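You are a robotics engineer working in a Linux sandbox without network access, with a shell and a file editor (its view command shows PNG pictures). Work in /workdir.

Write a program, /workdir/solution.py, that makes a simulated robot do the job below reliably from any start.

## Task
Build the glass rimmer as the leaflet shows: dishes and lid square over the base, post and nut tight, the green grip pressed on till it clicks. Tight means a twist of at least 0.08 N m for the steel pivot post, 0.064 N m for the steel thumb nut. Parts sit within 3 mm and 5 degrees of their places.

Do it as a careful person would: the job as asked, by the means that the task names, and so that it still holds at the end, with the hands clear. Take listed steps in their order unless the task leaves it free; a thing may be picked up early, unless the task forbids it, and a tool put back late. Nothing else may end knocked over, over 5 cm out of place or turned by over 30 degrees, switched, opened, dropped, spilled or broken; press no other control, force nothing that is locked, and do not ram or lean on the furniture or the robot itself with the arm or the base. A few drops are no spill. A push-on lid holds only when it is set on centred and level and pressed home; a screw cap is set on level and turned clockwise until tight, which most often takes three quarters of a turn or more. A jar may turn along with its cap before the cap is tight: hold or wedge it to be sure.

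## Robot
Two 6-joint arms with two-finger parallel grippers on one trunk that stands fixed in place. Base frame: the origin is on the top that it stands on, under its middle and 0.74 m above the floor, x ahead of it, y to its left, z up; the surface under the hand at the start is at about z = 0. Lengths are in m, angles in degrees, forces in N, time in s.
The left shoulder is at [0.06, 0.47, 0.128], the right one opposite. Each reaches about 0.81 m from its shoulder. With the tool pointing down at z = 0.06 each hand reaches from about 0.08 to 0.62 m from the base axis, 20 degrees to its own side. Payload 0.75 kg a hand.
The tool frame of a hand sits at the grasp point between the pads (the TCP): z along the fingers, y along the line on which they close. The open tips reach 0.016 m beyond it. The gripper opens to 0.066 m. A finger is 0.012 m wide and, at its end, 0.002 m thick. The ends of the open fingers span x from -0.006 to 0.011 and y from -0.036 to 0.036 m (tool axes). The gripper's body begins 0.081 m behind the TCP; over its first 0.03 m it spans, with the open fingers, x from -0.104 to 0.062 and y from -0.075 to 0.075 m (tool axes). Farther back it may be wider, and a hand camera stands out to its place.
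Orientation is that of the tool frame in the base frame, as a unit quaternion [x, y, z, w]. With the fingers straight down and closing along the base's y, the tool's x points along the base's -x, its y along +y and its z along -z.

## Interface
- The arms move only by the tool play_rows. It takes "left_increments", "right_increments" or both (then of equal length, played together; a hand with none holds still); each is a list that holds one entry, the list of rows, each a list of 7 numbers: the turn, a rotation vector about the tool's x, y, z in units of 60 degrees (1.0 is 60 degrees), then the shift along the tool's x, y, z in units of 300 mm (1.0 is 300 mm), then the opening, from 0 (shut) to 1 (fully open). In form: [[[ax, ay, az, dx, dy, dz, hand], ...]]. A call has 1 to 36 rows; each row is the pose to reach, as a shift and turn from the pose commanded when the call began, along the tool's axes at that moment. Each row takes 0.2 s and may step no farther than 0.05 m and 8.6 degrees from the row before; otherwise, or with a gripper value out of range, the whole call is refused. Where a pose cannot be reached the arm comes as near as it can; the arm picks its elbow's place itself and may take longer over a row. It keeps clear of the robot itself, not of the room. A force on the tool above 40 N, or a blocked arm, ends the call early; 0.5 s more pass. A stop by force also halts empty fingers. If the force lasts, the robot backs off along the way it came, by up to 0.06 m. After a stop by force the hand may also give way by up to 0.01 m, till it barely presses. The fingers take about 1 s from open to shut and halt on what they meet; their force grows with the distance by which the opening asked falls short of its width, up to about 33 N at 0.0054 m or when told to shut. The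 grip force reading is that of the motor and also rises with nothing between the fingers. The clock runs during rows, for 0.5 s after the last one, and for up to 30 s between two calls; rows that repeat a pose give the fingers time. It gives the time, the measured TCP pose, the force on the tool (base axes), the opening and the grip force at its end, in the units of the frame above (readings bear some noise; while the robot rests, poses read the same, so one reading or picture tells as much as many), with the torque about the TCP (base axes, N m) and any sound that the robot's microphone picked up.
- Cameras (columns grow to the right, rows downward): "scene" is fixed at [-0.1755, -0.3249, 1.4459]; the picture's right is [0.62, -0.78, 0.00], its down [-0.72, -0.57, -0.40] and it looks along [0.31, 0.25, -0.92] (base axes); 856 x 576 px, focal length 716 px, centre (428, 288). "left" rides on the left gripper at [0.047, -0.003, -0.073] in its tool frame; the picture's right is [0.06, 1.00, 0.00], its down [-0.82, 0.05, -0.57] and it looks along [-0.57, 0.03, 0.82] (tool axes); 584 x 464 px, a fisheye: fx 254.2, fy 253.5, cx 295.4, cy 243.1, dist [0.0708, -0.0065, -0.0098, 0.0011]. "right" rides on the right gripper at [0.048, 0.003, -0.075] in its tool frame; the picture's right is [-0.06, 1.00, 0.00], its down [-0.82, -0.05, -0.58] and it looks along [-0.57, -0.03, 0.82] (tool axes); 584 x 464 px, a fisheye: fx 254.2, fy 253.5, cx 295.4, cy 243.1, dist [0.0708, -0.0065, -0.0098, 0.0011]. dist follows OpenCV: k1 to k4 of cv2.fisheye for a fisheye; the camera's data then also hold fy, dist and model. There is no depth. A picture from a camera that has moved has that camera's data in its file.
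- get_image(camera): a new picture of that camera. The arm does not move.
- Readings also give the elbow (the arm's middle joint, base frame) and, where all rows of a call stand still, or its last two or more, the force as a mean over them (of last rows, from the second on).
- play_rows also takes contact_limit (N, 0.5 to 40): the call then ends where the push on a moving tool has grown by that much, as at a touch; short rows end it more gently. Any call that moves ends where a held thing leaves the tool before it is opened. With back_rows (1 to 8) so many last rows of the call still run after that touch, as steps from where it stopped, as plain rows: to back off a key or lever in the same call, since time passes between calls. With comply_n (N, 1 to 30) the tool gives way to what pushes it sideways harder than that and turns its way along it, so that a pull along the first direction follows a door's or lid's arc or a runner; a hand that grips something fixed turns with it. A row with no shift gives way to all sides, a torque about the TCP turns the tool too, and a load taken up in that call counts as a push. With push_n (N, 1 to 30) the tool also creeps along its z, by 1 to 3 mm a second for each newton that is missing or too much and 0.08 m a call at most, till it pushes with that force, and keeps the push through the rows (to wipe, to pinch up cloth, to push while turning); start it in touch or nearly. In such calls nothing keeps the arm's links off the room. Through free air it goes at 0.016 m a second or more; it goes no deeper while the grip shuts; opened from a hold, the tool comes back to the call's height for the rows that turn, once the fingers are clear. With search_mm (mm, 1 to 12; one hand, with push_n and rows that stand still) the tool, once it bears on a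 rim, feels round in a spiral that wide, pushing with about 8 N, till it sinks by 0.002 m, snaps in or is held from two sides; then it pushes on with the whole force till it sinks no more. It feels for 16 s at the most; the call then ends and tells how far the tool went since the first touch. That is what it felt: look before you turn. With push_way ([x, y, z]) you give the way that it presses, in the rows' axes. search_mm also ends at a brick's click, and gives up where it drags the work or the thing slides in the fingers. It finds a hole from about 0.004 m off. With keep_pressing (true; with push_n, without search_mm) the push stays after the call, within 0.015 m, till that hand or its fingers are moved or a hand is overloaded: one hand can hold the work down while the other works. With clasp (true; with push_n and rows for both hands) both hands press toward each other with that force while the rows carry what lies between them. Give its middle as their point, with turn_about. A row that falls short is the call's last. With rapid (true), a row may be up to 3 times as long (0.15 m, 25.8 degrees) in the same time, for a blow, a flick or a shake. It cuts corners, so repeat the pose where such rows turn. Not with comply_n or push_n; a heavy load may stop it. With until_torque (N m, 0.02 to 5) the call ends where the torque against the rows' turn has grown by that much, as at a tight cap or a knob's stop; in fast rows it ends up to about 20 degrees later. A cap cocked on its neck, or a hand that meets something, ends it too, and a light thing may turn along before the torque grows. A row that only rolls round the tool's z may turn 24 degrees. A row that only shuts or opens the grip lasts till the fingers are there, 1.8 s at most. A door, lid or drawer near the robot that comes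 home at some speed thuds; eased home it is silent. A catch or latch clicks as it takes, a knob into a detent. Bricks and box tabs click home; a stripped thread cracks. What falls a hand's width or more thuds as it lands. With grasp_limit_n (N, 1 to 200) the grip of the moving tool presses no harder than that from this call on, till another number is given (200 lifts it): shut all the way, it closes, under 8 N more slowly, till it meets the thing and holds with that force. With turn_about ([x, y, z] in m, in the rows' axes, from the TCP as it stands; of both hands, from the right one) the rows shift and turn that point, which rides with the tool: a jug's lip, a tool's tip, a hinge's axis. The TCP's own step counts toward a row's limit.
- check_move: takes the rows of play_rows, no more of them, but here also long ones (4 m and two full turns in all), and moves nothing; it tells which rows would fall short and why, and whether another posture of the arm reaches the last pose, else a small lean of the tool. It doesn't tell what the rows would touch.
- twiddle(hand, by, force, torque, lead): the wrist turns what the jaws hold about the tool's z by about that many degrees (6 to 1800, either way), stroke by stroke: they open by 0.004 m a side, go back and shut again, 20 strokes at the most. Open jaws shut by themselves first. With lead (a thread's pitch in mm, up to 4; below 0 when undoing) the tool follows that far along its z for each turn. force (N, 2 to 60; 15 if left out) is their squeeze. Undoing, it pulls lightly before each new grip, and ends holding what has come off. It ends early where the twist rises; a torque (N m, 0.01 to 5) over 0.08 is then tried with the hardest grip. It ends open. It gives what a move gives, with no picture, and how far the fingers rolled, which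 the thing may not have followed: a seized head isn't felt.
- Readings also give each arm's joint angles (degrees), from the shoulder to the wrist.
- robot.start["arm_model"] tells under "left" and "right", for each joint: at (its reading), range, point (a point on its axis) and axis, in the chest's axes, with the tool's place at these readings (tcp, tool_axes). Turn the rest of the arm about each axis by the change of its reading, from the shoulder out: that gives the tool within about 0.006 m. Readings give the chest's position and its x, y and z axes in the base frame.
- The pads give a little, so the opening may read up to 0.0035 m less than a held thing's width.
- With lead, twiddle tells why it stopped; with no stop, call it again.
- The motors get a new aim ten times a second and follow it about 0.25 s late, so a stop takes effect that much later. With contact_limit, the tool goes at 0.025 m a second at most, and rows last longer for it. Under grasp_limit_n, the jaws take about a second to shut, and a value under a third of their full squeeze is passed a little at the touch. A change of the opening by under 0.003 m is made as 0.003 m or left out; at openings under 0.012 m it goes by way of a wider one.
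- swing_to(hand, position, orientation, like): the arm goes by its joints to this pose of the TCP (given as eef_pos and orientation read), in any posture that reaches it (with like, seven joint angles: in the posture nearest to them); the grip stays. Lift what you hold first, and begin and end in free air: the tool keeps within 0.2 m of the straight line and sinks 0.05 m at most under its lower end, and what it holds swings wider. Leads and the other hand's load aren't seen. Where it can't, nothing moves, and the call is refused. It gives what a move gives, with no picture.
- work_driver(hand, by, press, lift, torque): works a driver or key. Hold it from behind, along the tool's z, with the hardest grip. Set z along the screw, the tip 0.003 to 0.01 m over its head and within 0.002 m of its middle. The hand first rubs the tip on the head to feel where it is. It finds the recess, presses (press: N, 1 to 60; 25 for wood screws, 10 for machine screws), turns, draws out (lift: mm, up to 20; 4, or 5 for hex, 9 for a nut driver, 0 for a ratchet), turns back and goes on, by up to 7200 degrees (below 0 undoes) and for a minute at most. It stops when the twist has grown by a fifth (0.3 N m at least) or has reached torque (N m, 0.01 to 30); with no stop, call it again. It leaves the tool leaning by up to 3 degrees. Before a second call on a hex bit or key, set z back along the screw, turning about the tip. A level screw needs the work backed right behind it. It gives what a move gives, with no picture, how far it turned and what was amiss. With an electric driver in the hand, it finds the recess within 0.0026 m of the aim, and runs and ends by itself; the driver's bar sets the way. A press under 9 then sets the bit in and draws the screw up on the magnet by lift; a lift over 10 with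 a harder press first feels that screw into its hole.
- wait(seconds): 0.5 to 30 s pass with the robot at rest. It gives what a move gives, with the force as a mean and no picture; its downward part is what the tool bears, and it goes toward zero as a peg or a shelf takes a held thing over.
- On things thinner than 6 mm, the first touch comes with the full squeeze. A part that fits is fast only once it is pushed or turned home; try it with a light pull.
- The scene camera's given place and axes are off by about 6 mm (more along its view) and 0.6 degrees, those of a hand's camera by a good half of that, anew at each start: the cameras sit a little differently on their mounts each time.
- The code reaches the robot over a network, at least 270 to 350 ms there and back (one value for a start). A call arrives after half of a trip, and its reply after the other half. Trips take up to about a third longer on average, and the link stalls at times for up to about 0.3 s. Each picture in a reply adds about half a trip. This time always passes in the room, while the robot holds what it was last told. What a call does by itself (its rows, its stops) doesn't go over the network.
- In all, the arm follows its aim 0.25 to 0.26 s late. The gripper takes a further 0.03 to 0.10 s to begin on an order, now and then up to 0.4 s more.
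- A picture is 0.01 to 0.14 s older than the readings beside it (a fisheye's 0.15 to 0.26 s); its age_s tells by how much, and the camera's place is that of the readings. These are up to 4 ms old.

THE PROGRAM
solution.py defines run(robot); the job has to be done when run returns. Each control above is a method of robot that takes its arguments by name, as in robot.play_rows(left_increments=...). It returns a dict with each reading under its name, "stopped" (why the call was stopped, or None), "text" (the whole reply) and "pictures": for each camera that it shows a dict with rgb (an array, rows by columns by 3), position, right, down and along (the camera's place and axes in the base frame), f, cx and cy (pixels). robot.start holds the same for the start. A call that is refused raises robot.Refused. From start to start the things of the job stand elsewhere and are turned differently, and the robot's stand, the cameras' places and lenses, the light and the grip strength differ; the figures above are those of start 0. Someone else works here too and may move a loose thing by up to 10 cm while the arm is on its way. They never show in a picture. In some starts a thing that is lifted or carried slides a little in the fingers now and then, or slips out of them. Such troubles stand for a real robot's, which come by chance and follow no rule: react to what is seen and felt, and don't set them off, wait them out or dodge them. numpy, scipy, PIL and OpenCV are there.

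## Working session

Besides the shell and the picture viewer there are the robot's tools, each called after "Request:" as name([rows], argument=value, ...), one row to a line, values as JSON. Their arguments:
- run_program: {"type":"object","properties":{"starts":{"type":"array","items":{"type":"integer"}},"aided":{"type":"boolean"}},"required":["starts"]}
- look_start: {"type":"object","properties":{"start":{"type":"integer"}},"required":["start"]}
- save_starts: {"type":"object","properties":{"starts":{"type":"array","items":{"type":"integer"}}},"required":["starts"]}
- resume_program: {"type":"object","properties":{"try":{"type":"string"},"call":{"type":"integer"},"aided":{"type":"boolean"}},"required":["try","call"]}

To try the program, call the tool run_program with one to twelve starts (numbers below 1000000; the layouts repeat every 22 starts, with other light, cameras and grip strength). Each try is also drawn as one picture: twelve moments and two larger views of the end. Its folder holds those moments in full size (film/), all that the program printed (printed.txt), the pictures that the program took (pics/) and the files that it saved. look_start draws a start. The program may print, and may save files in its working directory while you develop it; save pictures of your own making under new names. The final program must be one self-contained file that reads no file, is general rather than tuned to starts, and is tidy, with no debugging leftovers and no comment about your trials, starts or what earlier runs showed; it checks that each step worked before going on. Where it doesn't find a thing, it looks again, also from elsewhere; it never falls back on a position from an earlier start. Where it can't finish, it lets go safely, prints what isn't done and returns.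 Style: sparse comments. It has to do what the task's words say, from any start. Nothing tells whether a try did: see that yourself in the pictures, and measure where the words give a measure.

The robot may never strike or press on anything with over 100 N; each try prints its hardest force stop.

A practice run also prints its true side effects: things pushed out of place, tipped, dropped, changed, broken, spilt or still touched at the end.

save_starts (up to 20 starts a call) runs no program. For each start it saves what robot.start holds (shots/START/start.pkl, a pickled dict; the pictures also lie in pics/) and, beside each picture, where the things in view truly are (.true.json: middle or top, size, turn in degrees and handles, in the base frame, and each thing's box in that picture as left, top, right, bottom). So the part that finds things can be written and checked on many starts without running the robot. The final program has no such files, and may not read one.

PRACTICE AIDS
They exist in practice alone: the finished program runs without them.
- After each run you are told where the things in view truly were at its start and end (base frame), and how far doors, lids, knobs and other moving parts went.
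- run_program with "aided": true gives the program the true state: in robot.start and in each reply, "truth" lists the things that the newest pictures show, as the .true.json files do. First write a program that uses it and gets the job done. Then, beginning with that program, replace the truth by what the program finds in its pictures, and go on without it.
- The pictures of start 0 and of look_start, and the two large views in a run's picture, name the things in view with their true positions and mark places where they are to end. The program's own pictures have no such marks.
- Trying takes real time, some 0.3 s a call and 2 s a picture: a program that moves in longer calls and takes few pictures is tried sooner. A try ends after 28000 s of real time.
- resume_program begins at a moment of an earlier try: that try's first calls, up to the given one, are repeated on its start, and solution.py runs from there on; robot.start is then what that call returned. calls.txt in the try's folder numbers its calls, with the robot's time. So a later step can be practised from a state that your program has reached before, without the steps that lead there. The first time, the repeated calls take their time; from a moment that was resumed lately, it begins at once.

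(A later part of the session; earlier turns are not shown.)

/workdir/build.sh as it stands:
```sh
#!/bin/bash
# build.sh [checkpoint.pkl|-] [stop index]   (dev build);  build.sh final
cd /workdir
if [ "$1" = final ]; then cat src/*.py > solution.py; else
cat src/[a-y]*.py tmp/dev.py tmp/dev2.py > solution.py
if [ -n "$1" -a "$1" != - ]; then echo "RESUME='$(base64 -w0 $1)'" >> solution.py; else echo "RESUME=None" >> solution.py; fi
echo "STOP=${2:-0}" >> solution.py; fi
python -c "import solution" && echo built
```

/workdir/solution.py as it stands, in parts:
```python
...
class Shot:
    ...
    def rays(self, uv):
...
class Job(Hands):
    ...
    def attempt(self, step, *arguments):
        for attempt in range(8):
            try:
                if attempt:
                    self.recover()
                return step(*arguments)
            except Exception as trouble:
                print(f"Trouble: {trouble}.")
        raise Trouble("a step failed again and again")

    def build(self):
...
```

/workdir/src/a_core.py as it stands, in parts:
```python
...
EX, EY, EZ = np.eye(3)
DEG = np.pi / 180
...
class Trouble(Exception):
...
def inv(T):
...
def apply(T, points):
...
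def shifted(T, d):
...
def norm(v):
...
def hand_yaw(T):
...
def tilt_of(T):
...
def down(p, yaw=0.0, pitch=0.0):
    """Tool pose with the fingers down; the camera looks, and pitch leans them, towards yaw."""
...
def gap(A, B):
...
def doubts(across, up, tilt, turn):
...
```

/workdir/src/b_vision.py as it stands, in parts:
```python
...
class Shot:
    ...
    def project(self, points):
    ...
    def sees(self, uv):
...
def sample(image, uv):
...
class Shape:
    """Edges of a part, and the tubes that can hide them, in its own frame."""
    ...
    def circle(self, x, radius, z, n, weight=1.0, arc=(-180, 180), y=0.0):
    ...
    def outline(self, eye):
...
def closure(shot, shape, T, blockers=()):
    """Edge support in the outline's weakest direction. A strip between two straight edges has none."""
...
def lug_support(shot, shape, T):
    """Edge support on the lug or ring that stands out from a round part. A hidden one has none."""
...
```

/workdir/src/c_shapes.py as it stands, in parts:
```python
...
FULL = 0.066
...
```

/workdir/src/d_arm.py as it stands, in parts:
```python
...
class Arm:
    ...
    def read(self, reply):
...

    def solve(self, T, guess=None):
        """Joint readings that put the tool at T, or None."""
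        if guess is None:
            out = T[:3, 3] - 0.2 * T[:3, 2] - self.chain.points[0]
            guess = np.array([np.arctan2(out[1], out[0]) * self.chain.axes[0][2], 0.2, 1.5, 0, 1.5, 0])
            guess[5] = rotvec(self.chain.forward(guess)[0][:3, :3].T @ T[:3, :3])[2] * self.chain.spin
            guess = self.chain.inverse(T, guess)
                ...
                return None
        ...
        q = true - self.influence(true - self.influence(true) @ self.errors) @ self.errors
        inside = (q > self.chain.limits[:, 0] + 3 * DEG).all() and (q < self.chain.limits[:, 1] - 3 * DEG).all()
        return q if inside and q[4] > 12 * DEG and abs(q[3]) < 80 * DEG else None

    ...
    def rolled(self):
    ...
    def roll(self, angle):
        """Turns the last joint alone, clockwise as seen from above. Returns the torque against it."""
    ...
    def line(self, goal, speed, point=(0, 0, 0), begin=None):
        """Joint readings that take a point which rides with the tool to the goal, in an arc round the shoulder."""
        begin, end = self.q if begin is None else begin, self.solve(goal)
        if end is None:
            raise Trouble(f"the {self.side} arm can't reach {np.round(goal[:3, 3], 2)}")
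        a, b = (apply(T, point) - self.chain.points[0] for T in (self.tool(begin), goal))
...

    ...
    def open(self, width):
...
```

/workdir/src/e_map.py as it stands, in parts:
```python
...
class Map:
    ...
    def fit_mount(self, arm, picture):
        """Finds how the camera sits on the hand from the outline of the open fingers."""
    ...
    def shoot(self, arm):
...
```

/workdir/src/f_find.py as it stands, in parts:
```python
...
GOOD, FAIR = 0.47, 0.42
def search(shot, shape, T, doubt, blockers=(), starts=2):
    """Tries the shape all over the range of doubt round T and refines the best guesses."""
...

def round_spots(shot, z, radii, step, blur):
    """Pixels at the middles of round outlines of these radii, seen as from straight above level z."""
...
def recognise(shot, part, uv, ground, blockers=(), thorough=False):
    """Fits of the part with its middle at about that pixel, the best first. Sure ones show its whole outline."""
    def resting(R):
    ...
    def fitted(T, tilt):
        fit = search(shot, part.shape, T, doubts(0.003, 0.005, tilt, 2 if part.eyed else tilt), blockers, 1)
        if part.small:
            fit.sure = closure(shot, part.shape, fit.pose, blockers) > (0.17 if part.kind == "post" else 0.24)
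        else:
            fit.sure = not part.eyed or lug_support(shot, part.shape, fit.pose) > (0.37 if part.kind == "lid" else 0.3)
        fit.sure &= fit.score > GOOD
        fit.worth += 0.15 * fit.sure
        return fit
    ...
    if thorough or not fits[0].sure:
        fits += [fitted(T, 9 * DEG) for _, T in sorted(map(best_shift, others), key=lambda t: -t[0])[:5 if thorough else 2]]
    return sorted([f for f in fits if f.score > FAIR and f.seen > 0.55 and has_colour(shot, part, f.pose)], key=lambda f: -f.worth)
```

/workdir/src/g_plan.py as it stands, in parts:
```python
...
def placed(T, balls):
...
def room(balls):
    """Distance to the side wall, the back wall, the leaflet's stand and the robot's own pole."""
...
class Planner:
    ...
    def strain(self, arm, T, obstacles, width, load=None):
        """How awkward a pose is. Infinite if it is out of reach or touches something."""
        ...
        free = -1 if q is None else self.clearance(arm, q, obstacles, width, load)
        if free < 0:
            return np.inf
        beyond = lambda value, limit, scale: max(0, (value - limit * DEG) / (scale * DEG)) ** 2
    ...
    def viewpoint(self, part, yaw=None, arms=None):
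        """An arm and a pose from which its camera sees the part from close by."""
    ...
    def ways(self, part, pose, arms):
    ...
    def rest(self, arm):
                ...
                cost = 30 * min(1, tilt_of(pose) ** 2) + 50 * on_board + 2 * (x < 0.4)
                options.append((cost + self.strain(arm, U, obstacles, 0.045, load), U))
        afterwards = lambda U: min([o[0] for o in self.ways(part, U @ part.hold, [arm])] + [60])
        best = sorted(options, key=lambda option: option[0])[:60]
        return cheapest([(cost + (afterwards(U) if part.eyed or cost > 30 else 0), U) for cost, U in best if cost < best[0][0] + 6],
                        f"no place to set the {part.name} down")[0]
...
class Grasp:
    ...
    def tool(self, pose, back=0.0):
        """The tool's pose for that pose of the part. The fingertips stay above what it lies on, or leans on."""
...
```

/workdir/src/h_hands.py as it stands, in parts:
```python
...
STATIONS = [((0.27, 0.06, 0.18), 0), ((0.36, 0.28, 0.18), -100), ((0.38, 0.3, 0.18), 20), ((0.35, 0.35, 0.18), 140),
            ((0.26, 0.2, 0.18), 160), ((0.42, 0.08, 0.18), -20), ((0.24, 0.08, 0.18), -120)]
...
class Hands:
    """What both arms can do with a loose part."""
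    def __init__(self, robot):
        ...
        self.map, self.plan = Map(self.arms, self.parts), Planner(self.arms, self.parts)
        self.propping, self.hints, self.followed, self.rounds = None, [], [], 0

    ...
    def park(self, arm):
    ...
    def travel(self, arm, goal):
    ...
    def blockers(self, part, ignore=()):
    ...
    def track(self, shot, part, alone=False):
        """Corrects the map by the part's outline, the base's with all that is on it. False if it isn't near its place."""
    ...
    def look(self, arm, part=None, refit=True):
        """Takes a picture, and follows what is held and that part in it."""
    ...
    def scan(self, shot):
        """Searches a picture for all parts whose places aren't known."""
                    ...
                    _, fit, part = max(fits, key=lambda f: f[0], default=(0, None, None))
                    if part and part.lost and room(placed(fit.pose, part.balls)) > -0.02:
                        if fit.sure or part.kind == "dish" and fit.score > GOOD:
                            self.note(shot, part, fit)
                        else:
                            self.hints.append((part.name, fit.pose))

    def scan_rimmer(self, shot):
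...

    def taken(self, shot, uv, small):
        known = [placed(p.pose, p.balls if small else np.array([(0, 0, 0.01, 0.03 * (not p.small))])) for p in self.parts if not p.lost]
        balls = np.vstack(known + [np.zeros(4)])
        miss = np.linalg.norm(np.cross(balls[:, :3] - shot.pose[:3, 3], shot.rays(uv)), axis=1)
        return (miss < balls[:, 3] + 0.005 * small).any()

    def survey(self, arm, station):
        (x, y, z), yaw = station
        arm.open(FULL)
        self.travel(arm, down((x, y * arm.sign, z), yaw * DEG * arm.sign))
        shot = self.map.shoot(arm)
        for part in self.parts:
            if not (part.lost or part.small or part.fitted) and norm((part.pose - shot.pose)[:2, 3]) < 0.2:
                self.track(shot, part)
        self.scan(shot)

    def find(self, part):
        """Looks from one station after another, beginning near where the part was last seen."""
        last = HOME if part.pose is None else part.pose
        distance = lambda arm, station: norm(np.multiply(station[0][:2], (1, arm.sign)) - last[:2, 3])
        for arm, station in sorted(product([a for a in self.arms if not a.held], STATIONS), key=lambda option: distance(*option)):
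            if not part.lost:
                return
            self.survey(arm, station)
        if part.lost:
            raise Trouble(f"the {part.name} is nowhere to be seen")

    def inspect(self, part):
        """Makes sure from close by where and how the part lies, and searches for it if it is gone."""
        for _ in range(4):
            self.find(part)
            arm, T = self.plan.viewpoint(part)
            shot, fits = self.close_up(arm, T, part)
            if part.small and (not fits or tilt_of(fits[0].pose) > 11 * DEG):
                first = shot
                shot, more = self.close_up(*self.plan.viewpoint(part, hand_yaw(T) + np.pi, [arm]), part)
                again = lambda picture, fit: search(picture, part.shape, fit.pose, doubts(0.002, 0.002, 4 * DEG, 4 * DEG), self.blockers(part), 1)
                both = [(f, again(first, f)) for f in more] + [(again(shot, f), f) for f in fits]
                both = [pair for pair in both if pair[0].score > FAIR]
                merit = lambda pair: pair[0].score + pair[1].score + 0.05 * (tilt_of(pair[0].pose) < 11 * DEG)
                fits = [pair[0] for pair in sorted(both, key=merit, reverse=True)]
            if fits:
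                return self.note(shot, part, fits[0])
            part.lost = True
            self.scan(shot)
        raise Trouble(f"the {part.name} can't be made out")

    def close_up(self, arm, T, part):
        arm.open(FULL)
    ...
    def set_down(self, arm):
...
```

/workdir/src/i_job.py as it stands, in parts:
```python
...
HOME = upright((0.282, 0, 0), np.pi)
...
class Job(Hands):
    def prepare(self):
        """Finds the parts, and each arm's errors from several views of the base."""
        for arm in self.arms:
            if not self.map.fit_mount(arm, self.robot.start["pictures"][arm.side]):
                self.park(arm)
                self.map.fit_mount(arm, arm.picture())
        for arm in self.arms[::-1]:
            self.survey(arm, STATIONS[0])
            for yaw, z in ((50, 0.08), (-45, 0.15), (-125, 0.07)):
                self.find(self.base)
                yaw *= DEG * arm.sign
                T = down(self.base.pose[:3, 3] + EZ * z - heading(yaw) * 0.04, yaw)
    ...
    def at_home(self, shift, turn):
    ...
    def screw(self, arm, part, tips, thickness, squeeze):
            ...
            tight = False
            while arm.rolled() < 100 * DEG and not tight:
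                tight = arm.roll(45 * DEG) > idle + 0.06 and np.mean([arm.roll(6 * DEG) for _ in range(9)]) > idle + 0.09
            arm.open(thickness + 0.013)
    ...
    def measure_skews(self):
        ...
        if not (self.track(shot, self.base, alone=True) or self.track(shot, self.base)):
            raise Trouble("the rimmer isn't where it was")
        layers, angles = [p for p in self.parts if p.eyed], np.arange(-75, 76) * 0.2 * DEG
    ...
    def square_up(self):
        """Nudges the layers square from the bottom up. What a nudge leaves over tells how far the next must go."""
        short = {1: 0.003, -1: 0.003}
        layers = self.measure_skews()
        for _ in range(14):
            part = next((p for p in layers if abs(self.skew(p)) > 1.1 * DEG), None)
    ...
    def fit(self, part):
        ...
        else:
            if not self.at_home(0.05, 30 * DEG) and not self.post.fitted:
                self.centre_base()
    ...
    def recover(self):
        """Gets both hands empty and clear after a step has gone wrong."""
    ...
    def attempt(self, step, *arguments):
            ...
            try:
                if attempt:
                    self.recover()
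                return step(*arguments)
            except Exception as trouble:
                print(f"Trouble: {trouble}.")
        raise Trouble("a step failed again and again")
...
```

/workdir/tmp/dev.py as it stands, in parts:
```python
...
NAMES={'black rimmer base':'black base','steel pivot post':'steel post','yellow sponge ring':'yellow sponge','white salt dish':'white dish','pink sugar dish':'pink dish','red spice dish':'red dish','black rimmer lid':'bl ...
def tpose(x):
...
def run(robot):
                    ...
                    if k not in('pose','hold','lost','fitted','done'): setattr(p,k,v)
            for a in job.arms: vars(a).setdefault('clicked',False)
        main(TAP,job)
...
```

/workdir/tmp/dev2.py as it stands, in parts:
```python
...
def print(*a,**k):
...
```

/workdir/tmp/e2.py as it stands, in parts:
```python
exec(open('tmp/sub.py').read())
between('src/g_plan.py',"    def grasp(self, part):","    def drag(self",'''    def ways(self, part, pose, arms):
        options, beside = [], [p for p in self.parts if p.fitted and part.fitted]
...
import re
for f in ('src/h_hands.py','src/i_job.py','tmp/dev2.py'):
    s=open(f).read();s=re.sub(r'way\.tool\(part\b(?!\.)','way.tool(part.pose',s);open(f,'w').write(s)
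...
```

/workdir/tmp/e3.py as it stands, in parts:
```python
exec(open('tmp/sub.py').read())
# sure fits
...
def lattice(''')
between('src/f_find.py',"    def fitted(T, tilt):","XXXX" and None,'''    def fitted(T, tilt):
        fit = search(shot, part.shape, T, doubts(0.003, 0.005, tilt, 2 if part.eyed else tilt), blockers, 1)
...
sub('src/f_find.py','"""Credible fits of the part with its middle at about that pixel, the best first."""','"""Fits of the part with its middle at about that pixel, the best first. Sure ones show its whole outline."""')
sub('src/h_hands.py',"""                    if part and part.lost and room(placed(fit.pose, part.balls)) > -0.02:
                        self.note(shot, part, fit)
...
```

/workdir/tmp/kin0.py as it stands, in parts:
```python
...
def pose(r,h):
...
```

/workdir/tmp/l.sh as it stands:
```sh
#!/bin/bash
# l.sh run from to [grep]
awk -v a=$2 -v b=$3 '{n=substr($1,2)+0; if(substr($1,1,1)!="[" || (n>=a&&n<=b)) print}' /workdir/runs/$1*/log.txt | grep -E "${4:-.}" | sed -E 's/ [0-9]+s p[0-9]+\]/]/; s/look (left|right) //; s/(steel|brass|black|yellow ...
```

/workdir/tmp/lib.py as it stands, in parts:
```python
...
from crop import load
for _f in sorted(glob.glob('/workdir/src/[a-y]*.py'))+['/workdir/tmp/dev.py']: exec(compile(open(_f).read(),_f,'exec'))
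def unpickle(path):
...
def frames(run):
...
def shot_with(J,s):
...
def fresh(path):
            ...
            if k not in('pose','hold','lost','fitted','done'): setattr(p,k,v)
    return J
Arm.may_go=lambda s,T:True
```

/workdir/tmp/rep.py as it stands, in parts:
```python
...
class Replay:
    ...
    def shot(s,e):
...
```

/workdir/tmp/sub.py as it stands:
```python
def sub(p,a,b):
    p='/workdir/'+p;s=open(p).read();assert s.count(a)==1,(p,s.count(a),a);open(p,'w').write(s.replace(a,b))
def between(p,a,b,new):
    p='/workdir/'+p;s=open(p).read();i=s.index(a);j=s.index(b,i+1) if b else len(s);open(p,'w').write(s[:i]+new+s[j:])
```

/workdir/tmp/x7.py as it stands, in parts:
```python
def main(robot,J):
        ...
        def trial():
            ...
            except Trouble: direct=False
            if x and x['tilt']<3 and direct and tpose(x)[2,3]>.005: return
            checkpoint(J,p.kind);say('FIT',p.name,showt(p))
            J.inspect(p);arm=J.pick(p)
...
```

```bash
cd /workdir && cat > tmp/t8.py <<'E'
exec(open('/workdir/tmp/lib.py').read())
def bore(shot,T):
    z=0.017*(apply(inv(T),shot.pose[:3,3])[2]>0.008)
    ring=lambda r:sample(shot.rgb,shot.project(apply(T,Shape().circle(0,r,z,12).edges[:,:3]))).mean(1)+8
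    return 1-np.median(ring(0.0015))/np.percentile(ring(0.008),15)
rows=[]
for run,ck,lo,hi in eval(sys.argv[1]):
  st,F=frames(run);J=fresh(run+'/'+ck);nut=J.parts[10];nut.lost=True
  for n in F:
    if lo<n<hi:
        s=shot_with(J,F[n]);t=[x['centre'] for x in F[n]['truth'] if 'nut' in x['name']]
        for uv in round_spots(s,0.02,(0.012, 0.0145), 0.001, 0.0015):
            if J.taken(s,uv,True): continue
            fits=recognise(s,nut,uv,.008)
            for k,f in enumerate(fits):
                c=apply(f.pose,nut.middle);ok=bool(t) and norm(c-t[0])<.02
                rows.append((run[-2:],n,k,ok,bool(f.sure),round(float(f.score),2),round(float(closure(s,nut.shape,f.pose)),2),round(float(bore(s,f.pose)),2),round(tilt_of(f.pose)/DEG)))
print('true');[print(r) for r in rows if r[3]]
B=[r for r in rows if not r[3]];print('false',len(B),'sure',[r[5:] for r in B if r[4]]);[print(r) for r in sorted(B,key=lambda r:-r[7])[:5]]
E
(python tmp/t8.py "[('038_start60','ck_nut_624',628,670),('038_start60','ck_base',0,47)]" > tmp/o1.txt & python tmp/t8.py "[('038_start54','ck_base',0,47),('038_start51','ck_base',0,47),('038_start44','ck_base',0,47)]" > tmp/o2.txt; wait); cat tmp/o1.txt tmp/o2.txt | tr -d "'," | cut -c1-400
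```

```text
true
(60 637 0 True False 0.46 0.14 0.62 50)
(60 649 0 True False 0.53 0.03 -0.07 62)
(60 649 1 True False 0.51 0.06 -0.16 62)
(60 669 0 True False 0.48 0.0 -0.09 51)
(60 669 1 True False 0.49 0.05 -0.53 45)
(60 32 0 True False 0.42 0.12 0.61 48)
(60 44 0 True False 0.51 0.06 -0.54 45)
(60 44 1 True False 0.48 0.04 0.01 50)
false 189 sure [(0.75 0.29 0.07 69) (0.75 0.3 -0.63 80) (0.74 0.25 -0.63 80) (0.58 0.35 0.25 86)]
(60 36 1 False True 0.58 0.35 0.25 86)
(60 16 0 False False 0.44 0.0 0.12 89)
(60 19 1 False False 0.72 0.16 0.11 67)
(60 667 1 False False 0.43 0.19 0.08 31)
(60 42 1 False False 0.44 0.19 0.08 31)
true
(54 11 0 True True 0.66 0.43 0.64 2)
(54 11 0 True True 0.63 0.37 0.64 4)
(54 35 0 True True 0.7 0.47 0.63 1)
(54 35 0 True True 0.68 0.47 0.63 2)
(54 39 0 True True 0.73 0.57 0.67 1)
(54 41 0 True True 0.69 0.56 0.55 1)
(54 43 0 True True 0.77 0.6 0.58 1)
(54 46 0 True True 0.69 0.57 0.45 0)
(51 36 0 True False 0.55 0.23 0.76 3)
(51 36 0 True False 0.57 0.22 0.75 1)
(51 36 1 True False 0.46 0.09 -0.64 58)
(51 42 0 True True 0.73 0.62 0.7 0)
(51 44 0 True True 0.62 0.5 0.62 1)
(44 5 0 True True 0.63 0.41 0.57 4)
(44 5 0 True True 0.58 0.39 0.57 5)
(44 31 0 True True 0.61 0.36 0.56 0)
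(44 43 0 True True 0.63 0.47 0.73 0)
(44 46 0 True True 0.63 0.62 0.59 1)
false 260 sure [(0.62 0.27 0.03 73) (0.77 0.35 0.06 73) (0.73 0.31 -0.71 95) (0.48 0.3 0.38 3) (0.68 0.28 -0.24 65) (0.69 0.28 0.06 103) (0.69 0.25 -0.25 75) (0.67 0.25 -0.03 69) (0.66 0.34 -0.04 69) (0.68 0.29 -0.14 69) (0.71 0.31 -0.21 88) (0.59 0.31 -0.1 89) (0.53 0.26 -0.92 55)]
(54 33 0 False True 0.48 0.3 0.38 3)
(44 39 0 False False 0.59 0.18 0.27 40)
(54 41 0 False False 0.49 0.23 0.17 32)
(44 41 1 False False 0.44 0.06 0.15 70)
(51 18 1 False False 0.64 0.09 0.13 62)
```

```bash
cd /workdir && cat > tmp/e4.py <<'E'
exec(open('tmp/sub.py').read())
sub('src/h_hands.py',"""                    if part and part.lost and room(placed(fit.pose, part.balls)) > -0.02:
                        if fit.sure or part.kind == "dish" and fit.score > GOOD:
                            self.note(shot, part, fit)
                        else:
                            self.hints.append((part.name, fit.pose))
""","""                    if part and part.lost and fit.sure and room(placed(fit.pose, part.balls)) > -0.02:
                        self.note(shot, part, fit)
""")
sub('src/h_hands.py',"self.propping, self.hints, self.followed, self.rounds = None, [], [], 0","self.propping, self.rounds = None, 0")
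sub('src/f_find.py',"""        if part.small:
            fit.sure = closure(shot, part.shape, fit.pose, blockers) > (0.17 if part.kind == "post" else 0.24)
        else:
            fit.sure = not part.eyed or lug_support(shot, part.shape, fit.pose) > (0.37 if part.kind == "lid" else 0.3)
        fit.sure &= fit.score > GOOD
""","""        fit.sure = unmistakable(shot, part, fit, blockers)
""")
sub('src/f_find.py',"def round_spots(",'''def unmistakable(shot, part, fit, blockers):
    """Whether the fit shows what tells the part from lookalikes: the nut's dark bore, a lug, a closed outline."""
    if part.kind == "nut":
        face = part.height * (apply(inv(fit.pose), shot.pose[:3, 3])[2] > 0.008)
        rings = shot.project(apply(fit.pose, [Shape().circle(0, r, face, 12).edges[:, :3] for r in (0.0015, 0.008)]))
        bore, around = sample(shot.rgb, rings).mean(2) + 8
        return shot.sees(rings).all() and np.median(bore) < 0.59 * np.percentile(around, 15)
    if part.eyed:
        return fit.score > GOOD and lug_support(shot, part.shape, fit.pose) > (0.37 if part.kind == "lid" else 0.3)
    return fit.score > GOOD and closure(shot, part.shape, fit.pose, blockers) > (0.17 if part.kind == "post" else 0.24 * part.small)


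def round_spots(''')
sub('src/f_find.py'," Sure ones show its whole outline.","")
sub('src/f_find.py',"[:5 if thorough else 2]]","[:5 if thorough or part.kind == \"nut\" else 2]]")
between('src/h_hands.py',"    def survey(self","    def close_up(",'''    def survey(self, arm, station):
        (x, y, z), yaw = station
        arm.open(FULL)
        yaw = np.clip(yaw + (0, 35, -35)[self.rounds % 3], -130, 165)
        self.travel(arm, down((x, y * arm.sign, z - 0.02 * (self.rounds % 2)), yaw * DEG * arm.sign))
        shot = self.map.shoot(arm)
        for part in self.parts:
            if not (part.lost or part.small or part.fitted) and norm((part.pose - shot.pose)[:2, 3]) < 0.2:
                self.track(shot, part)
        self.scan(shot)

    def find(self, part):
        """Looks from one station after another, beginning near where the part was last seen."""
        last = HOME if part.pose is None else part.pose
        distance = lambda arm, station: norm(np.multiply(station[0][:2], (1, arm.sign)) - last[:2, 3])
        for arm, station in sorted(product([a for a in self.arms if not a.held], STATIONS), key=lambda option: distance(*option)):
            if not part.lost:
                return
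            self.survey(arm, station)
        if part.lost:
            self.rounds += 1
            raise Trouble(f"the {part.name} is nowhere to be seen")

    def look_afresh(self):
        """Forgets the loose parts, in case one has been mistaken, and looks over the whole table."""
        for part in self.parts:
            part.lost |= not (part.done or part.fitted)
        for arm, station in product(self.arms[::-1], STATIONS[:5]):
            self.survey(arm, station)

    def inspect(self, part):
        """Makes sure from close by where and how the part lies, and searches for it if it is gone."""
        for _ in range(4):
            self.find(part)
            (arm, T), shots, fits = self.plan.viewpoint(part), [], []
            for turn in (0, np.pi, np.pi / 2):
                shot, more = self.close_up(*self.plan.viewpoint(part, hand_yaw(T) + turn, [arm]) if turn else (arm, T), part)
                shots.append(shot)
                fits += more
                if more and more[0].sure and (not part.small or tilt_of(more[0].pose) < 11 * DEG):
                    return self.note(shot, part, more[0])
                if turn and (not fits or any(f.sure for f in fits)):
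                    break
            again = lambda picture, fit: search(picture, part.shape, fit.pose, doubts(0.002, 0.002, 4 * DEG, 4 * DEG), self.blockers(part), 1)
            views = [[again(picture, fit) for picture in shots] for fit in fits if fit.sure]
            merit = lambda view: np.mean([fit.score for fit in view])
            if views and merit(max(views, key=merit)) > FAIR:
                return self.note(shot, part, max(views, key=merit)[-1])
            part.lost = True
            self.scan(shot)
        raise Trouble(f"the {part.name} can't be made out")

''')
sub('src/h_hands.py',"""            if fits:
                break
        return shot, fits""","""            if fits and fits[0].sure:
                break
        return shot, fits""")
sub('src/i_job.py',"""                if attempt:
                    self.recover()
""","""                if attempt:
                    self.recover()
                if attempt in (3, 6):
                    self.look_afresh()
""")
sub('src/i_job.py',"""        for arm in self.arms:
            if arm.held:
                self.look(arm)
                self.set_down(arm)
                self.park(arm)
""","""        for arm in self.arms:
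            if arm.held:
                self.find(self.base)
                self.look(arm)
                self.set_down(arm)
                self.park(arm)
""")
sub('src/i_job.py',"            self.park(arm)\n        self.find(self.base)\n","            self.park(arm)\n")
sub('src/i_job.py',"            if not self.at_home(0.05,","            self.find(self.base)\n            if not self.at_home(0.05,")
sub('src/i_job.py',"        short = {1: 0.003, -1: 0.003}\n","        short = {1: 0.003, -1: 0.003}\n        self.find(self.base)\n")
sub('src/i_job.py',"""            raise Trouble("the rimmer isn't where it was")""","""            self.base.lost = True
            raise Trouble("the rimmer isn't where it was")""")
# reach
sub('src/g_plan.py',"""        if free < 0:
            return np.inf""","""        if free < 0 or q[2] < 22 * DEG or abs(q[5]) > 163 * DEG:
            return np.inf""")
sub('src/g_plan.py',"""        afterwards = lambda U: min([o[0] for o in self.ways(part, U @ part.hold, [arm])] + [60])
        best = sorted(options, key=lambda option: option[0])[:60]
""","""        afterwards = lambda U: min([o[0] for o in self.ways(part, U @ part.hold, [arm])] + [60])
        best = sorted(options, key=lambda option: option[0])[:60]
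""")
sub('src/g_plan.py',"""                options.append((cost + self.strain(arm, U, obstacles, 0.045, load), U))
""","""                cost += self.strain(arm, U, obstacles, 0.045, load)
                if cost < np.inf and arm.solve(shifted(U, EZ * 0.08)) is not None:
                    options.append((cost, U))
""")
sub('src/d_arm.py',"""        begin, end = self.q if begin is None else begin, self.solve(goal)
        if end is None:
""","""        begin = self.q if begin is None else begin
        step = gap(self.tool(begin), goal)
        end = self.solve(goal, begin, 0) if norm(step[:3]) < 0.12 and norm(step[3:]) < 15 * DEG else None
        end = self.solve(goal) if end is None else end
        if end is None:
""")
sub('src/d_arm.py',"def solve(self, T, guess=None):","def solve(self, T, guess=None, margin=3 * DEG):")
sub('src/d_arm.py',"""        inside = (q > self.chain.limits[:, 0] + 3 * DEG).all() and (q < self.chain.limits[:, 1] - 3 * DEG).all()
        return q if inside and q[4] > 12 * DEG""","""        inside = (q > self.chain.limits[:, 0] + margin).all() and (q < self.chain.limits[:, 1] - margin).all()
        return q if inside and q[4] > 9 * DEG + margin""")
sub('src/i_job.py',"""            while arm.rolled() < 100 * DEG and not tight:
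                tight = arm.roll(45 * DEG) > idle""","""            while arm.rolled() < 100 * DEG and not tight:
                tight = arm.roll(min(45 * DEG, 112 * DEG - arm.rolled())) > idle""")
open('tmp/t8.py','w').write('''
exec(open('/workdir/tmp/lib.py').read())
def note(s,shot,p,fit):
    t=[x['centre'] for x in F[n]['truth'] if NAMES.get(x['name'])==p.name];c=apply(fit.pose,EZ*p.height/2)
    ok=t and min(norm(c-a) for a in t)<.045
    if not ok: print('  FALSE',run,n,p.name,np.round(c*1e3),round(fit.score,2))
    else: C[p.kind]=C.get(p.kind,0)+1
    if not p.small: p.pose=fit.pose;p.lost=False
Hands.note=note
for run,ck,lo,hi in eval(sys.argv[1]):
  st,F=frames(run);C={};t0=time.time()
  if ck: J=fresh(run+'/'+ck)
  else:
    class R: start=st
    J=Job(R)
    for a in J.arms: J.map.fit_mount(a,st['pictures'][a.side])
  for n in F:
    if lo<n<hi:
        for p in J.parts: p.lost=not p.done
        J.scan(shot_with(J,F[n]))
  print(run,C,round(time.time()-t0))
''')
E
python tmp/e4.py && (python tmp/t8.py "[('038_start60','ck_nut_624',626,670),('038_start60','ck_base',0,47),('038_start57',0,0,47)]" > tmp/o1.txt 2>&1 & python tmp/t8.py "[('038_start54','ck_base',0,47),('038_start51','ck_base',0,47),('038_start44','ck_base',0,47)]" > tmp/o2.txt 2>&1; wait); cat tmp/o1.txt tmp/o2.txt | cut -c1-200
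```

```text
038_start60 {'nut': 3, 'grip': 2} 25
038_start60 {'base': 10, 'dish': 9, 'spacer': 27, 'lid': 4, 'sponge': 2, 'grip': 2, 'post': 2, 'nut': 1} 98
  FALSE 038_start57 23 steel post [278.  11.  12.] 0.5
  FALSE 038_start57 39 steel post [275. -27.  17.] 0.51
038_start57 {'spacer': 22, 'nut': 5, 'base': 5, 'lid': 2, 'dish': 4, 'grip': 3, 'post': 1} 75
  FALSE 038_start54 4 brass spacer [ 213. -187.   12.] 0.57
  FALSE 038_start54 22 steel nut [ 109. -202.   14.] 0.48
038_start54 {'base': 9, 'spacer': 18, 'lid': 3, 'nut': 8, 'sponge': 2, 'post': 3, 'grip': 1, 'dish': 7} 89
  FALSE 038_start51 22 steel nut [ 386. -197.   19.] 0.43
038_start51 {'base': 9, 'dish': 7, 'spacer': 14, 'lid': 4, 'sponge': 2, 'grip': 4, 'post': 2, 'nut': 3} 84
  FALSE 038_start44 33 steel nut [ 391. -120.   14.] 0.43
  FALSE 038_start44 33 steel nut [ 390. -120.   15.] 0.43
038_start44 {'base': 6, 'spacer': 15, 'nut': 5, 'lid': 4, 'dish': 9, 'grip': 5, 'sponge': 2} 73
```

```bash
cd /workdir && cat > tmp/e5.py <<'E'
exec(open('tmp/sub.py').read())
between('src/h_hands.py',"    def taken(self","    def survey(",'''    def taken(self, shot, uv, small):
        """Whether a known part explains that pixel. The lettering in a dish is searched only as a last resort."""
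        known = [p for p in self.parts if not p.lost]
        balls = [placed(p.pose, p.balls) for p in known if small]
        balls += [placed(p.pose, np.array([(0, 0, 0.01, 0.035)])) for p in known if not (p.small or small and self.rounds)]
        balls = np.vstack(balls + [np.zeros(4)])
        miss = np.linalg.norm(np.cross(balls[:, :3] - shot.pose[:3, 3], shot.rays(uv)), axis=1)
        return (miss < balls[:, 3] + 0.005 * small).any()

''')
s=open('tmp/x7.py').read()
s=s.replace("            if x and x['tilt']<3 and direct and tpose(x)[2,3]>.005: return\n","            if p is J.post and J.parts[-1].pose is not None and J.parts[-1].pose[0,3]<.22: pass\n            elif not p.small or x and x['tilt']<3 and direct and tpose(x)[2,3]>.005: return\n")
open('tmp/x7.py','w').write(s)
sub('tmp/dev.py',"            for a in job.arms: vars(a)","            vars(job).setdefault('rounds',0)\n            for a in job.arms: vars(a)")
sub('tmp/lib.py',"    return J\nArm","    vars(J).setdefault('rounds',0)\n    return J\nArm")
E
python tmp/e5.py; cat > tmp/b7.sh <<'E'
./build.sh ${1:--} && cat tmp/x7.py >> solution.py && python - <<'P'
s=open('/workdir/solution.py').read();a="for attempt in range(8):\n            try";assert a in s
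open('/workdir/solution.py','w').write(s.replace(a,a.replace('8','3')))
P
E
sh tmp/b7.sh
```

```text
built
```

Request:
run_program(starts=[60,82,54,57], aided=true)

```text
start 60: the program ran to its end; ended at 578 s after 172 calls; force stops 0; side effects: none; picture: runs/039_start60/film.png
truly, at the start (base frame, m): black rimmer base middle [0.212, -0.027, 0.013], turned -49.0 degrees; yellow sponge ring middle [0.487, -0.441, 0.018], turned 103.0 degrees; white salt dish middle [0.22, -0.286, 0.02], turned -159.0 degrees; brass spacer middle [0.319, 0.244, 0.015], turned -57.0 degrees; pink sugar dish middle [0.426, 0.385, 0.02], turned -90.0 degrees; brass spacer middle [0.327, 0.199, 0.015], turned 89.0 degrees; red spice dish middle [0.27, 0.385, 0.02], turned -90.0 degrees; brass spacer middle [0.253, 0.216, 0.015], turned -143.0 degrees; black rimmer lid middle [0.427, -0.279, 0.022], turned -86.0 degrees; steel pivot post middle [0.322, -0.45, 0.062], turned -176.0 degrees; steel thumb nut middle [0.185, 0.208, 0.013], turned -80.0 degrees; green lid grip middle [0.369, -0.468, 0.019], turned 97.0 degrees; left rimmer board middle [0.348, 0.328, 0.005], turned -90.0 degrees; right rimmer board middle [0.355, -0.352, 0.011], turned -86.0 degrees; rimmer leaflet middle [0.616, 0.383, 0.133], turned -90.0 degrees
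truly, at the end (base frame, m): black rimmer base middle [0.212, -0.027, 0.013], turned -49.0 degrees; yellow sponge ring middle [0.487, -0.441, 0.018], turned 103.0 degrees; white salt dish middle [0.22, -0.286, 0.02], turned -159.0 degrees; brass spacer middle [0.319, 0.244, 0.015], turned -57.0 degrees; pink sugar dish middle [0.426, 0.385, 0.02], turned -90.0 degrees; brass spacer middle [0.327, 0.199, 0.015], turned 89.0 degrees; red spice dish middle [0.27, 0.385, 0.02], turned -90.0 degrees; brass spacer middle [0.253, 0.216, 0.015], turned -143.0 degrees; black rimmer lid middle [0.427, -0.279, 0.022], turned -86.0 degrees; steel pivot post middle [0.322, -0.45, 0.062], turned -176.0 degrees; steel thumb nut middle [0.397, 0.078, 0.009], turned 16.0 degrees; green lid grip middle [0.369, -0.468, 0.019], turned 97.0 degrees; left rimmer board middle [0.348, 0.328, 0.005], turned -90.0 degrees; right rimmer board middle [0.355, -0.352, 0.011], turned -86.0 degrees; rimmer leaflet middle [0.616, 0.383, 0.133], turned -90.0 degrees
Trouble: the steel nut is nowhere to be seen.
Trouble: the left arm can't reach [0.3 0.3 0.2].

start 82: the program ran to its end; ended at 353 s after 125 calls; force stops 0; side effects: none; picture: runs/039_start82/film.png
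truly, at the start (base frame, m): black rimmer base middle [0.212, -0.027, 0.013], turned -49.0 degrees; yellow sponge ring middle [0.487, -0.441, 0.018], turned 103.0 degrees; white salt dish middle [0.22, -0.286, 0.02], turned -159.0 degrees; brass spacer middle [0.319, 0.244, 0.015], turned -57.0 degrees; pink sugar dish middle [0.426, 0.385, 0.02], turned -90.0 degrees; brass spacer middle [0.327, 0.199, 0.015], turned 89.0 degrees; red spice dish middle [0.27, 0.385, 0.02], turned -90.0 degrees; brass spacer middle [0.253, 0.216, 0.015], turned -143.0 degrees; black rimmer lid middle [0.427, -0.279, 0.022], turned -86.0 degrees; steel pivot post middle [0.322, -0.45, 0.062], turned -176.0 degrees; steel thumb nut middle [0.185, 0.208, 0.013], turned -80.0 degrees; green lid grip middle [0.369, -0.468, 0.019], turned 97.0 degrees; left rimmer board middle [0.348, 0.328, 0.005], turned -90.0 degrees; right rimmer board middle [0.355, -0.352, 0.011], turned -86.0 degrees; rimmer leaflet middle [0.616, 0.383, 0.133], turned -90.0 degrees
truly, at the end (base frame, m): black rimmer base middle [0.212, -0.027, 0.013], turned -49.0 degrees; yellow sponge ring middle [0.487, -0.441, 0.018], turned 103.0 degrees; white salt dish middle [0.22, -0.286, 0.02], turned -159.0 degrees; brass spacer middle [0.319, 0.244, 0.015], turned -57.0 degrees; pink sugar dish middle [0.426, 0.385, 0.02], turned -90.0 degrees; brass spacer middle [0.327, 0.199, 0.015], turned 89.0 degrees; red spice dish middle [0.27, 0.385, 0.02], turned -90.0 degrees; brass spacer middle [0.253, 0.216, 0.015], turned -143.0 degrees; black rimmer lid middle [0.427, -0.279, 0.022], turned -86.0 degrees; steel pivot post middle [0.322, -0.45, 0.062], turned -176.0 degrees; steel thumb nut middle [0.402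, 0.076, 0.009], turned 35.0 degrees; green lid grip middle [0.369, -0.468, 0.019], turned 97.0 degrees; left rimmer board middle [0.348, 0.328, 0.005], turned -90.0 degrees; right rimmer board middle [0.355, -0.352, 0.011], turned -86.0 degrees; rimmer leaflet middle [0.616, 0.383, 0.133], turned -90.0 degrees
Trouble: the left arm can't reach [0.3 0.  0.1].

start 54: the program ran to its end; ended at 533 s after 207 calls; force stops 0; side effects: none; picture: runs/039_start54/film.png
truly, at the start (base frame, m): black rimmer base middle [0.285, -0.008, 0.013], turned -63.0 degrees; yellow sponge ring middle [0.508, -0.421, 0.018], turned 109.0 degrees; white salt dish middle [0.105, -0.265, 0.011], turned 94.0 degrees; brass spacer middle [0.291, 0.186, 0.015], turned 142.0 degrees; pink sugar dish middle [0.418, 0.382, 0.02], turned 81.0 degrees; brass spacer middle [0.297, 0.264, 0.015], turned -119.0 degrees; red spice dish middle [0.27, 0.385, 0.02], turned -90.0 degrees; brass spacer middle [0.238, 0.233, 0.015], turned 180.0 degrees; black rimmer lid middle [0.469, -0.224, 0.022], turned 112.0 degrees; steel pivot post middle [0.323, -0.422, 0.062], turned -179.0 degrees; steel thumb nut middle [0.383, 0.221, 0.018], turned 108.0 degrees; green lid grip middle [0.185, -0.453, 0.014], turned -89.0 degrees; left rimmer board middle [0.348, 0.328, 0.005], turned -90.0 degrees; right rimmer board middle [0.361, -0.327, 0.011], turned -89.0 degrees; rimmer leaflet middle [0.616, 0.383, 0.133], turned -90.0 degrees
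truly, at the end (base frame, m): black rimmer base middle [0.285, -0.008, 0.013], turned -63.0 degrees; yellow sponge ring middle [0.508, -0.421, 0.018], turned 109.0 degrees; white salt dish middle [0.105, -0.265, 0.011], turned 94.0 degrees; brass spacer middle [0.291, 0.186, 0.015], turned 142.0 degrees; pink sugar dish middle [0.418, 0.382, 0.02], turned 81.0 degrees; brass spacer middle [0.297, 0.264, 0.015], turned -119.0 degrees; red spice dish middle [0.27, 0.385, 0.02], turned -90.0 degrees; brass spacer middle [0.238, 0.233, 0.015], turned 180.0 degrees; black rimmer lid middle [0.468, -0.224, 0.022], turned 112.0 degrees; steel pivot post middle [0.401, -0.079, 0.053], turned 120.0 degrees; steel thumb nut middle [0.403, 0.078, 0.009], turned 176.0 degrees; green lid grip middle [0.185, -0.453, 0.014], turned -89.0 degrees; left rimmer board middle [0.348, 0.328, 0.005], turned -90.0 degrees; right rimmer board middle [0.361, -0.327, 0.011], turned -89.0 degrees; rimmer leaflet middle [0.616, 0.383, 0.133], turned -90.0 degrees
Trouble: the left arm can't reach [0.4 0.  0.1].
Trouble: the left arm can't reach [0.4 0.  0.1].
Trouble: the left arm can't reach [0.4 0.  0.1].
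Trouble: the right arm doesn't get to [ 0.2 -0.5  0.1].
Trouble: the right arm doesn't get to [ 0.2 -0.5  0.1].
Trouble: the right arm doesn't get to [ 0.2 -0.5  0.1].

start 57: the program ran to its end; ended at 231 s after 83 calls; force stops 0; side effects: none; picture: runs/039_start57/film.png
truly, at the start (base frame, m): black rimmer base middle [0.264, 0.031, 0.013], turned -106.0 degrees; yellow sponge ring middle [0.476, -0.45, 0.018], turned 32.0 degrees; white salt dish middle [0.132, -0.295, 0.016], turned -177.0 degrees; brass spacer middle [0.359, 0.19, 0.015], turned 30.0 degrees; pink sugar dish middle [0.426, 0.385, 0.02], turned -90.0 degrees; brass spacer middle [0.331, 0.26, 0.015], turned 28.0 degrees; red spice dish middle [0.263, 0.444, 0.02], turned 175.0 degrees; brass spacer middle [0.188, 0.189, 0.012], turned -144.0 degrees; black rimmer lid middle [0.397, -0.232, 0.022], turned -17.0 degrees; steel pivot post middle [0.307, -0.433, 0.062], turned -177.0 degrees; steel thumb nut middle [0.27, 0.185, 0.018], turned 17.0 degrees; green lid grip middle [0.359, -0.455, 0.019], turned -8.0 degrees; left rimmer board middle [0.348, 0.328, 0.005], turned -90.0 degrees; right rimmer board middle [0.341, -0.336, 0.011], turned -87.0 degrees; rimmer leaflet middle [0.616, 0.383, 0.133], turned -90.0 degrees
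truly, at the end (base frame, m): black rimmer base middle [0.264, 0.031, 0.013], turned -106.0 degrees; yellow sponge ring middle [0.476, -0.45, 0.018], turned 32.0 degrees; white salt dish middle [0.132, -0.295, 0.016], turned -177.0 degrees; brass spacer middle [0.359, 0.19, 0.015], turned 30.0 degrees; pink sugar dish middle [0.426, 0.385, 0.02], turned -90.0 degrees; brass spacer middle [0.331, 0.26, 0.015], turned 28.0 degrees; red spice dish middle [0.263, 0.444, 0.02], turned 175.0 degrees; brass spacer middle [0.391, 0.079, 0.006], turned -66.0 degrees; black rimmer lid middle [0.397, -0.232, 0.022], turned -17.0 degrees; steel pivot post middle [0.307, -0.433, 0.062], turned -177.0 degrees; steel thumb nut middle [0.27, 0.185, 0.018], turned 17.0 degrees; green lid grip middle [0.359, -0.455, 0.019], turned -8.0 degrees; left rimmer board middle [0.348, 0.328, 0.005], turned -90.0 degrees; right rimmer board middle [0.341, -0.336, 0.011], turned -87.0 degrees; rimmer leaflet middle [0.616, 0.383, 0.133], turned -90.0 degrees
```

```bash
cd /workdir && for s in 60 82; do echo == $s; W=170 tmp/l.sh 039_start$s 46 2000 'TROUBLE|NOTE nut|TAKE|SET|PICKED|held|see nut|INSP' | sed "s/'_run_module_as_main', '_run_code', //; s/'attempt', //" | head -24; done; echo == 54;  W=170 tmp/l.sh 039_start54 46 2000 'TROUBLE|NOTE|TAKE|SET|PICKED|FIT' | sed "s/'_run_module_as_main', '_run_code', //; s/'attempt', //"; tail -12 runs/039_start54/poses.txt | cut -c1-200
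```

```text
== 60
[93] TROUBLE the nut is nowhere to be seen ['trial', 'find']
[134] TROUBLE the left arm can't reach [0.3 0.3 0.2] ['trial', 'find', 'survey', 'travel', 'go', 'move', 'line']
[136] INSPECT nut
[141] TAKE left nut direct yaw 1 lean 28 [84 2 138 -38 46 117.]
[152] held nut 0.66/0.71 s0.83 d [0.6 0.4 0.5][-0.9 2.3 -2 ]err [3.3 -1.7 0.7] 47/49
[154] held nut 0.58/0.59 s0.83 d [-0.4 0.1 0.3][-0.2 -0.4 -0.3]err [3.1 -1.1 0 ] 48/49
[158] held nut 0.47/0.48 s0.83 d [-0 0.1 0.6][-0 -0.1 -0 ]err [0.7 0.9 -1.5]
[158] PICKED nut [301.6 28 119 ] yaw 137.9 z [0.3 -0.3] [301 27 120.] yaw 56.0 1
[158] SET DOWN nut
[162] held nut 0.54/0.53 s0.84 d [-0 -0.1 0.3][0 0.4 0 ]err [2.4 -0.1 -1.9]
[166] INSPECT nut
== 82
[58] INSPECT nut
[63] TAKE left nut direct yaw -180 lean 28 [83 0 140 -38 44 -65.]
[75] held nut 0.62/0.63 s0.70 d [-0.1 0.2 0.3][0.2 0.2 -0.2]err [3.9 1.7 -3 ] 48/49
[77] held nut 0.57/0.57 s0.70 d [-0.1 0.1 0.2][0 -0.1 -0 ]err [2.4 2.3 -2.9] 48/49
[79] TROUBLE the left arm can't reach [0.3 0 0.1] ['trial', 'go', 'move', 'line']
[82] held nut 0.69/0.68 s0.70 d [0 -0 0.][-0 0.1 0 ]err [5 3.2 -1 ] 20/20
[82] SET DOWN nut
[85] held nut 0.66/0.66 s0.70 d [0 0 -0.1][0.1 -0 -0.1]err [5 -1.9 -2.9]
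[91] INSPECT nut
[95] TAKE left nut direct yaw -170 lean 0 [48 38 74 3 68 -121.]
[106] held nut 0.63/0.64 s0.76 d [-0 0.2 -0.1][0.1 0.5 -0 ]err [1.5 2.1 -3.1]
[108] held nut 0.51/0.51 s0.77 d [-0.1 0 0.1][0 -0.1 -0 ]err [1.1 1.9 -2.3]
[111] held nut 0.57/0.57 s0.75 d [-0.2 -0 0.5][-0.1 -0.1 0 ]err [1.4 3.9 -2.6]
[111] PICKED nut [303.3 27.9 118.9] yaw -58.2 z [0.2 -0.3] [302 24 122.] yaw -13.0 1
[111] SET DOWN nut
[114] held nut 0.54/0.54 s0.77 d [-0.1 0 -0.2][0 -0.3 -0 ]err [0.4 2.3 -2.3]
[118] INSPECT nut
== 54
[48] NOTE post 0.63 [324 -420 9.] err [1 2 0.4]
[48] TAKE right post direct yaw -119 lean 0 [10 -10 129 1 62 130.]
[66] PICKED post [364.9 -164.8 121.4] yaw -125.2 z [-0.3 0.3] [366 -164 120.] yaw 56.0 1
[66] SET DOWN post
[77] NOTE post 0.61 [399 -79 1.] err [-1.9 -0 1.1]
[77] TROUBLE no way to take the nut ['trial', 'grasp', 'cheapest']
[77] FIT nut [383 221 9.] yaw 108.0 0
[84] NOTE nut 0.58 [383 210 19.] err [0.1 -10.8 9.4]
[90] NOTE nut 0.77 [381 221 7.] err [-2.1 0.3 -2.3]
[90] TAKE left nut direct yaw -161 lean 0 [38 19 105 -0 55 -122.]
[103] TROUBLE the left arm can't reach [0.4 0 0.1] ['trial', 'go', 'move', 'line']
[106] SET DOWN nut
[115] FIT nut [402 80 0.] yaw 88.0 0
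[119] NOTE nut 0.66 [403 80 -3.] err [1 -0 -3.1]
[119] TAKE left nut direct yaw -172 lean 0 [49 39 71 -0 69 -122.]
[132] TROUBLE the left arm can't reach [0.4 0 0.1] ['trial', 'go', 'move', 'line']
[135] SET DOWN nut
[144] FIT nut [404 79 0.] yaw 78.0 0
[148] NOTE nut 0.68 [406 80 -3.] err [2 0.5 -3.7]
[148] TAKE left nut direct yaw 81 lean 0 [49 40 71 -1 69 130.]
[160] TROUBLE the left arm can't reach [0.4 0 0.1] ['trial', 'go', 'move', 'line']
[160] TROUBLE a step failed again and again ['attempt']
[162] FIT grip [185 -453 4.] yaw -89.0 88
[171] TROUBLE the right arm doesn't get to [0.2 -0.5 0.1] ['trial', 'inspect', 'close_up', 'travel', 'go', 'move']
[174] SET DOWN nut
[185] FIT grip [185 -453 4.] yaw -89.0 88
[192] TROUBLE the right arm doesn't get to [0.2 -0.5 0.1] ['trial', 'inspect', 'close_up', 'travel', 'go', 'move']
[197] FIT grip [185 -453 4.] yaw -89.0 88
[204] TROUBLE the right arm doesn't get to [0.2 -0.5 0.1] ['trial', 'inspect', 'close_up', 'travel', 'go', 'move']
[204] TROUBLE a step failed again and again ['attempt']
191 r 26 [ 199.  -452.6   86.5] z [-14.8   0.2] cmd [-4.9 -6.4 39.8] dq [0.06, -0.1, 0.05, -0.1, 0.03, 0.1] lead [0.37, -18.01, 1.06, -2.02, 1.9, -115.91] F [ 5.3 -0.5 -0.6] w 0.0659
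192 r 26 [ 198.8 -452.6   86.4] z [-14.9   0.1] cmd [-4.7 -6.4 39.9] dq [0.03, 0.06, -0.0, -0.02, 0.05, 0.03] lead [0.34, -18.07, 1.06, -2.01, 1.85, -115.95] F [ 5.5  0.  -1.3] w 0.0659
193 l 3 [317.5 302.6 211.7] z [ 0.7 -0.4] cmd [-0.5  0.9  2. ] dq [-0.04, -0.2, 0.23, -0.06, -0.12, 0.08] lead [0.13, -0.21, -0.17, -0.34, 0.38, 0.37] F [ 2.6 -1.1  2.6] w 0.0612
194 r 15 [ 315.5 -299.6  206.9] z [-0.2 -0.3] cmd [8.9 1.7 5.2] dq [28.67, 14.97, -39.04, -1.56, 9.34, 61.66] lead [-0.38, 1.21, -2.25, -0.4, 0.63, 0.5] F [-6.5 -5.5 -4.8] w 0.0659
195 r 3 [ 319.1 -299.1  209.7] z [-0.1 -0. ] cmd [10.9 -1.8  5.1] dq [-0.38, 0.43, -0.99, 0.12, 0.34, -0.04] lead [-1.14, 1.16, -2.2, -0.32, 0.57, -0.07] F [-6.6 -3.8 -4.6] w 0.0659
199 r 11 [ 199.1 -453.3   76.4] z [-19.1   0.2] cmd [ 3.3 -2.6  1.7] dq [-28.91, -10.31, 39.3, 1.68, -9.67, -29.54] lead [-0.75, 0.42, -0.73, -0.31, 0.35, 0.46] F [3.7 2.2 2.3] w 0.0659
202 r 32 [ 198.3 -454.8   87.1] z [-15.3   0.4] cmd [-2.1 -5.  41.5] dq [-0.28, -4.97, 0.56, -0.22, 0.45, -30.34] lead [0.73, -17.74, 0.57, -1.94, 1.63, -117.91] F [6.6 1.7 0.1] w 0.0659
203 r 26 [ 197.8 -455.    87.4] z [-15.3   0.3] cmd [-1.6 -4.8 41.1] dq [0.07, -0.17, 0.05, -0.1, 0.09, 0.11] lead [0.66, -17.57, 0.52, -1.84, 1.54, -118.01] F [ 6.9  0.1 -0.5] w 0.0659
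204 r 26 [ 197.5 -455.    87. ] z [-15.3   0.3] cmd [-1.3 -4.8 41.5] dq [0.01, -0.02, 0.1, 0.0, -0.08, 0.0] lead [0.66, -17.56, 0.42, -1.84, 1.62, -118.01] F [ 5.   0.4 -0.9] w 0.0659
205 l 2 [317.  302.5 211.3] z [ 0.7 -0.4] cmd [-0.   1.   2.4] dq [0.07, -0.06, 0.14, -0.0, -0.08, 0.07] lead [0.06, -0.15, -0.31, -0.34, 0.46, 0.3] F [-1.6  1.1 -0.7] w 0.0659
206 r 14 [ 314.5 -297.7  206.8] z [-0.4 -0.4] cmd [13.7 -0.7  7.3] dq [29.88, 15.25, -39.23, -1.45, 9.1, 59.73] lead [-1.27, 1.41, -2.88, -0.34, 0.63, 0.3] F [-5.6 -5.7 -4.2] w 0.0659
207 r 3 [ 318.  -298.1  209.5] z [-0.1 -0. ] cmd [16.5 -5.1  7.5] dq [-0.49, 0.16, -0.68, 0.09, 0.05, 0.19] lead [-2.22, 1.44, -2.95, -0.26, 0.64, -0.37] F [-5.6 -3.4 -4.4] w 0.0659
```

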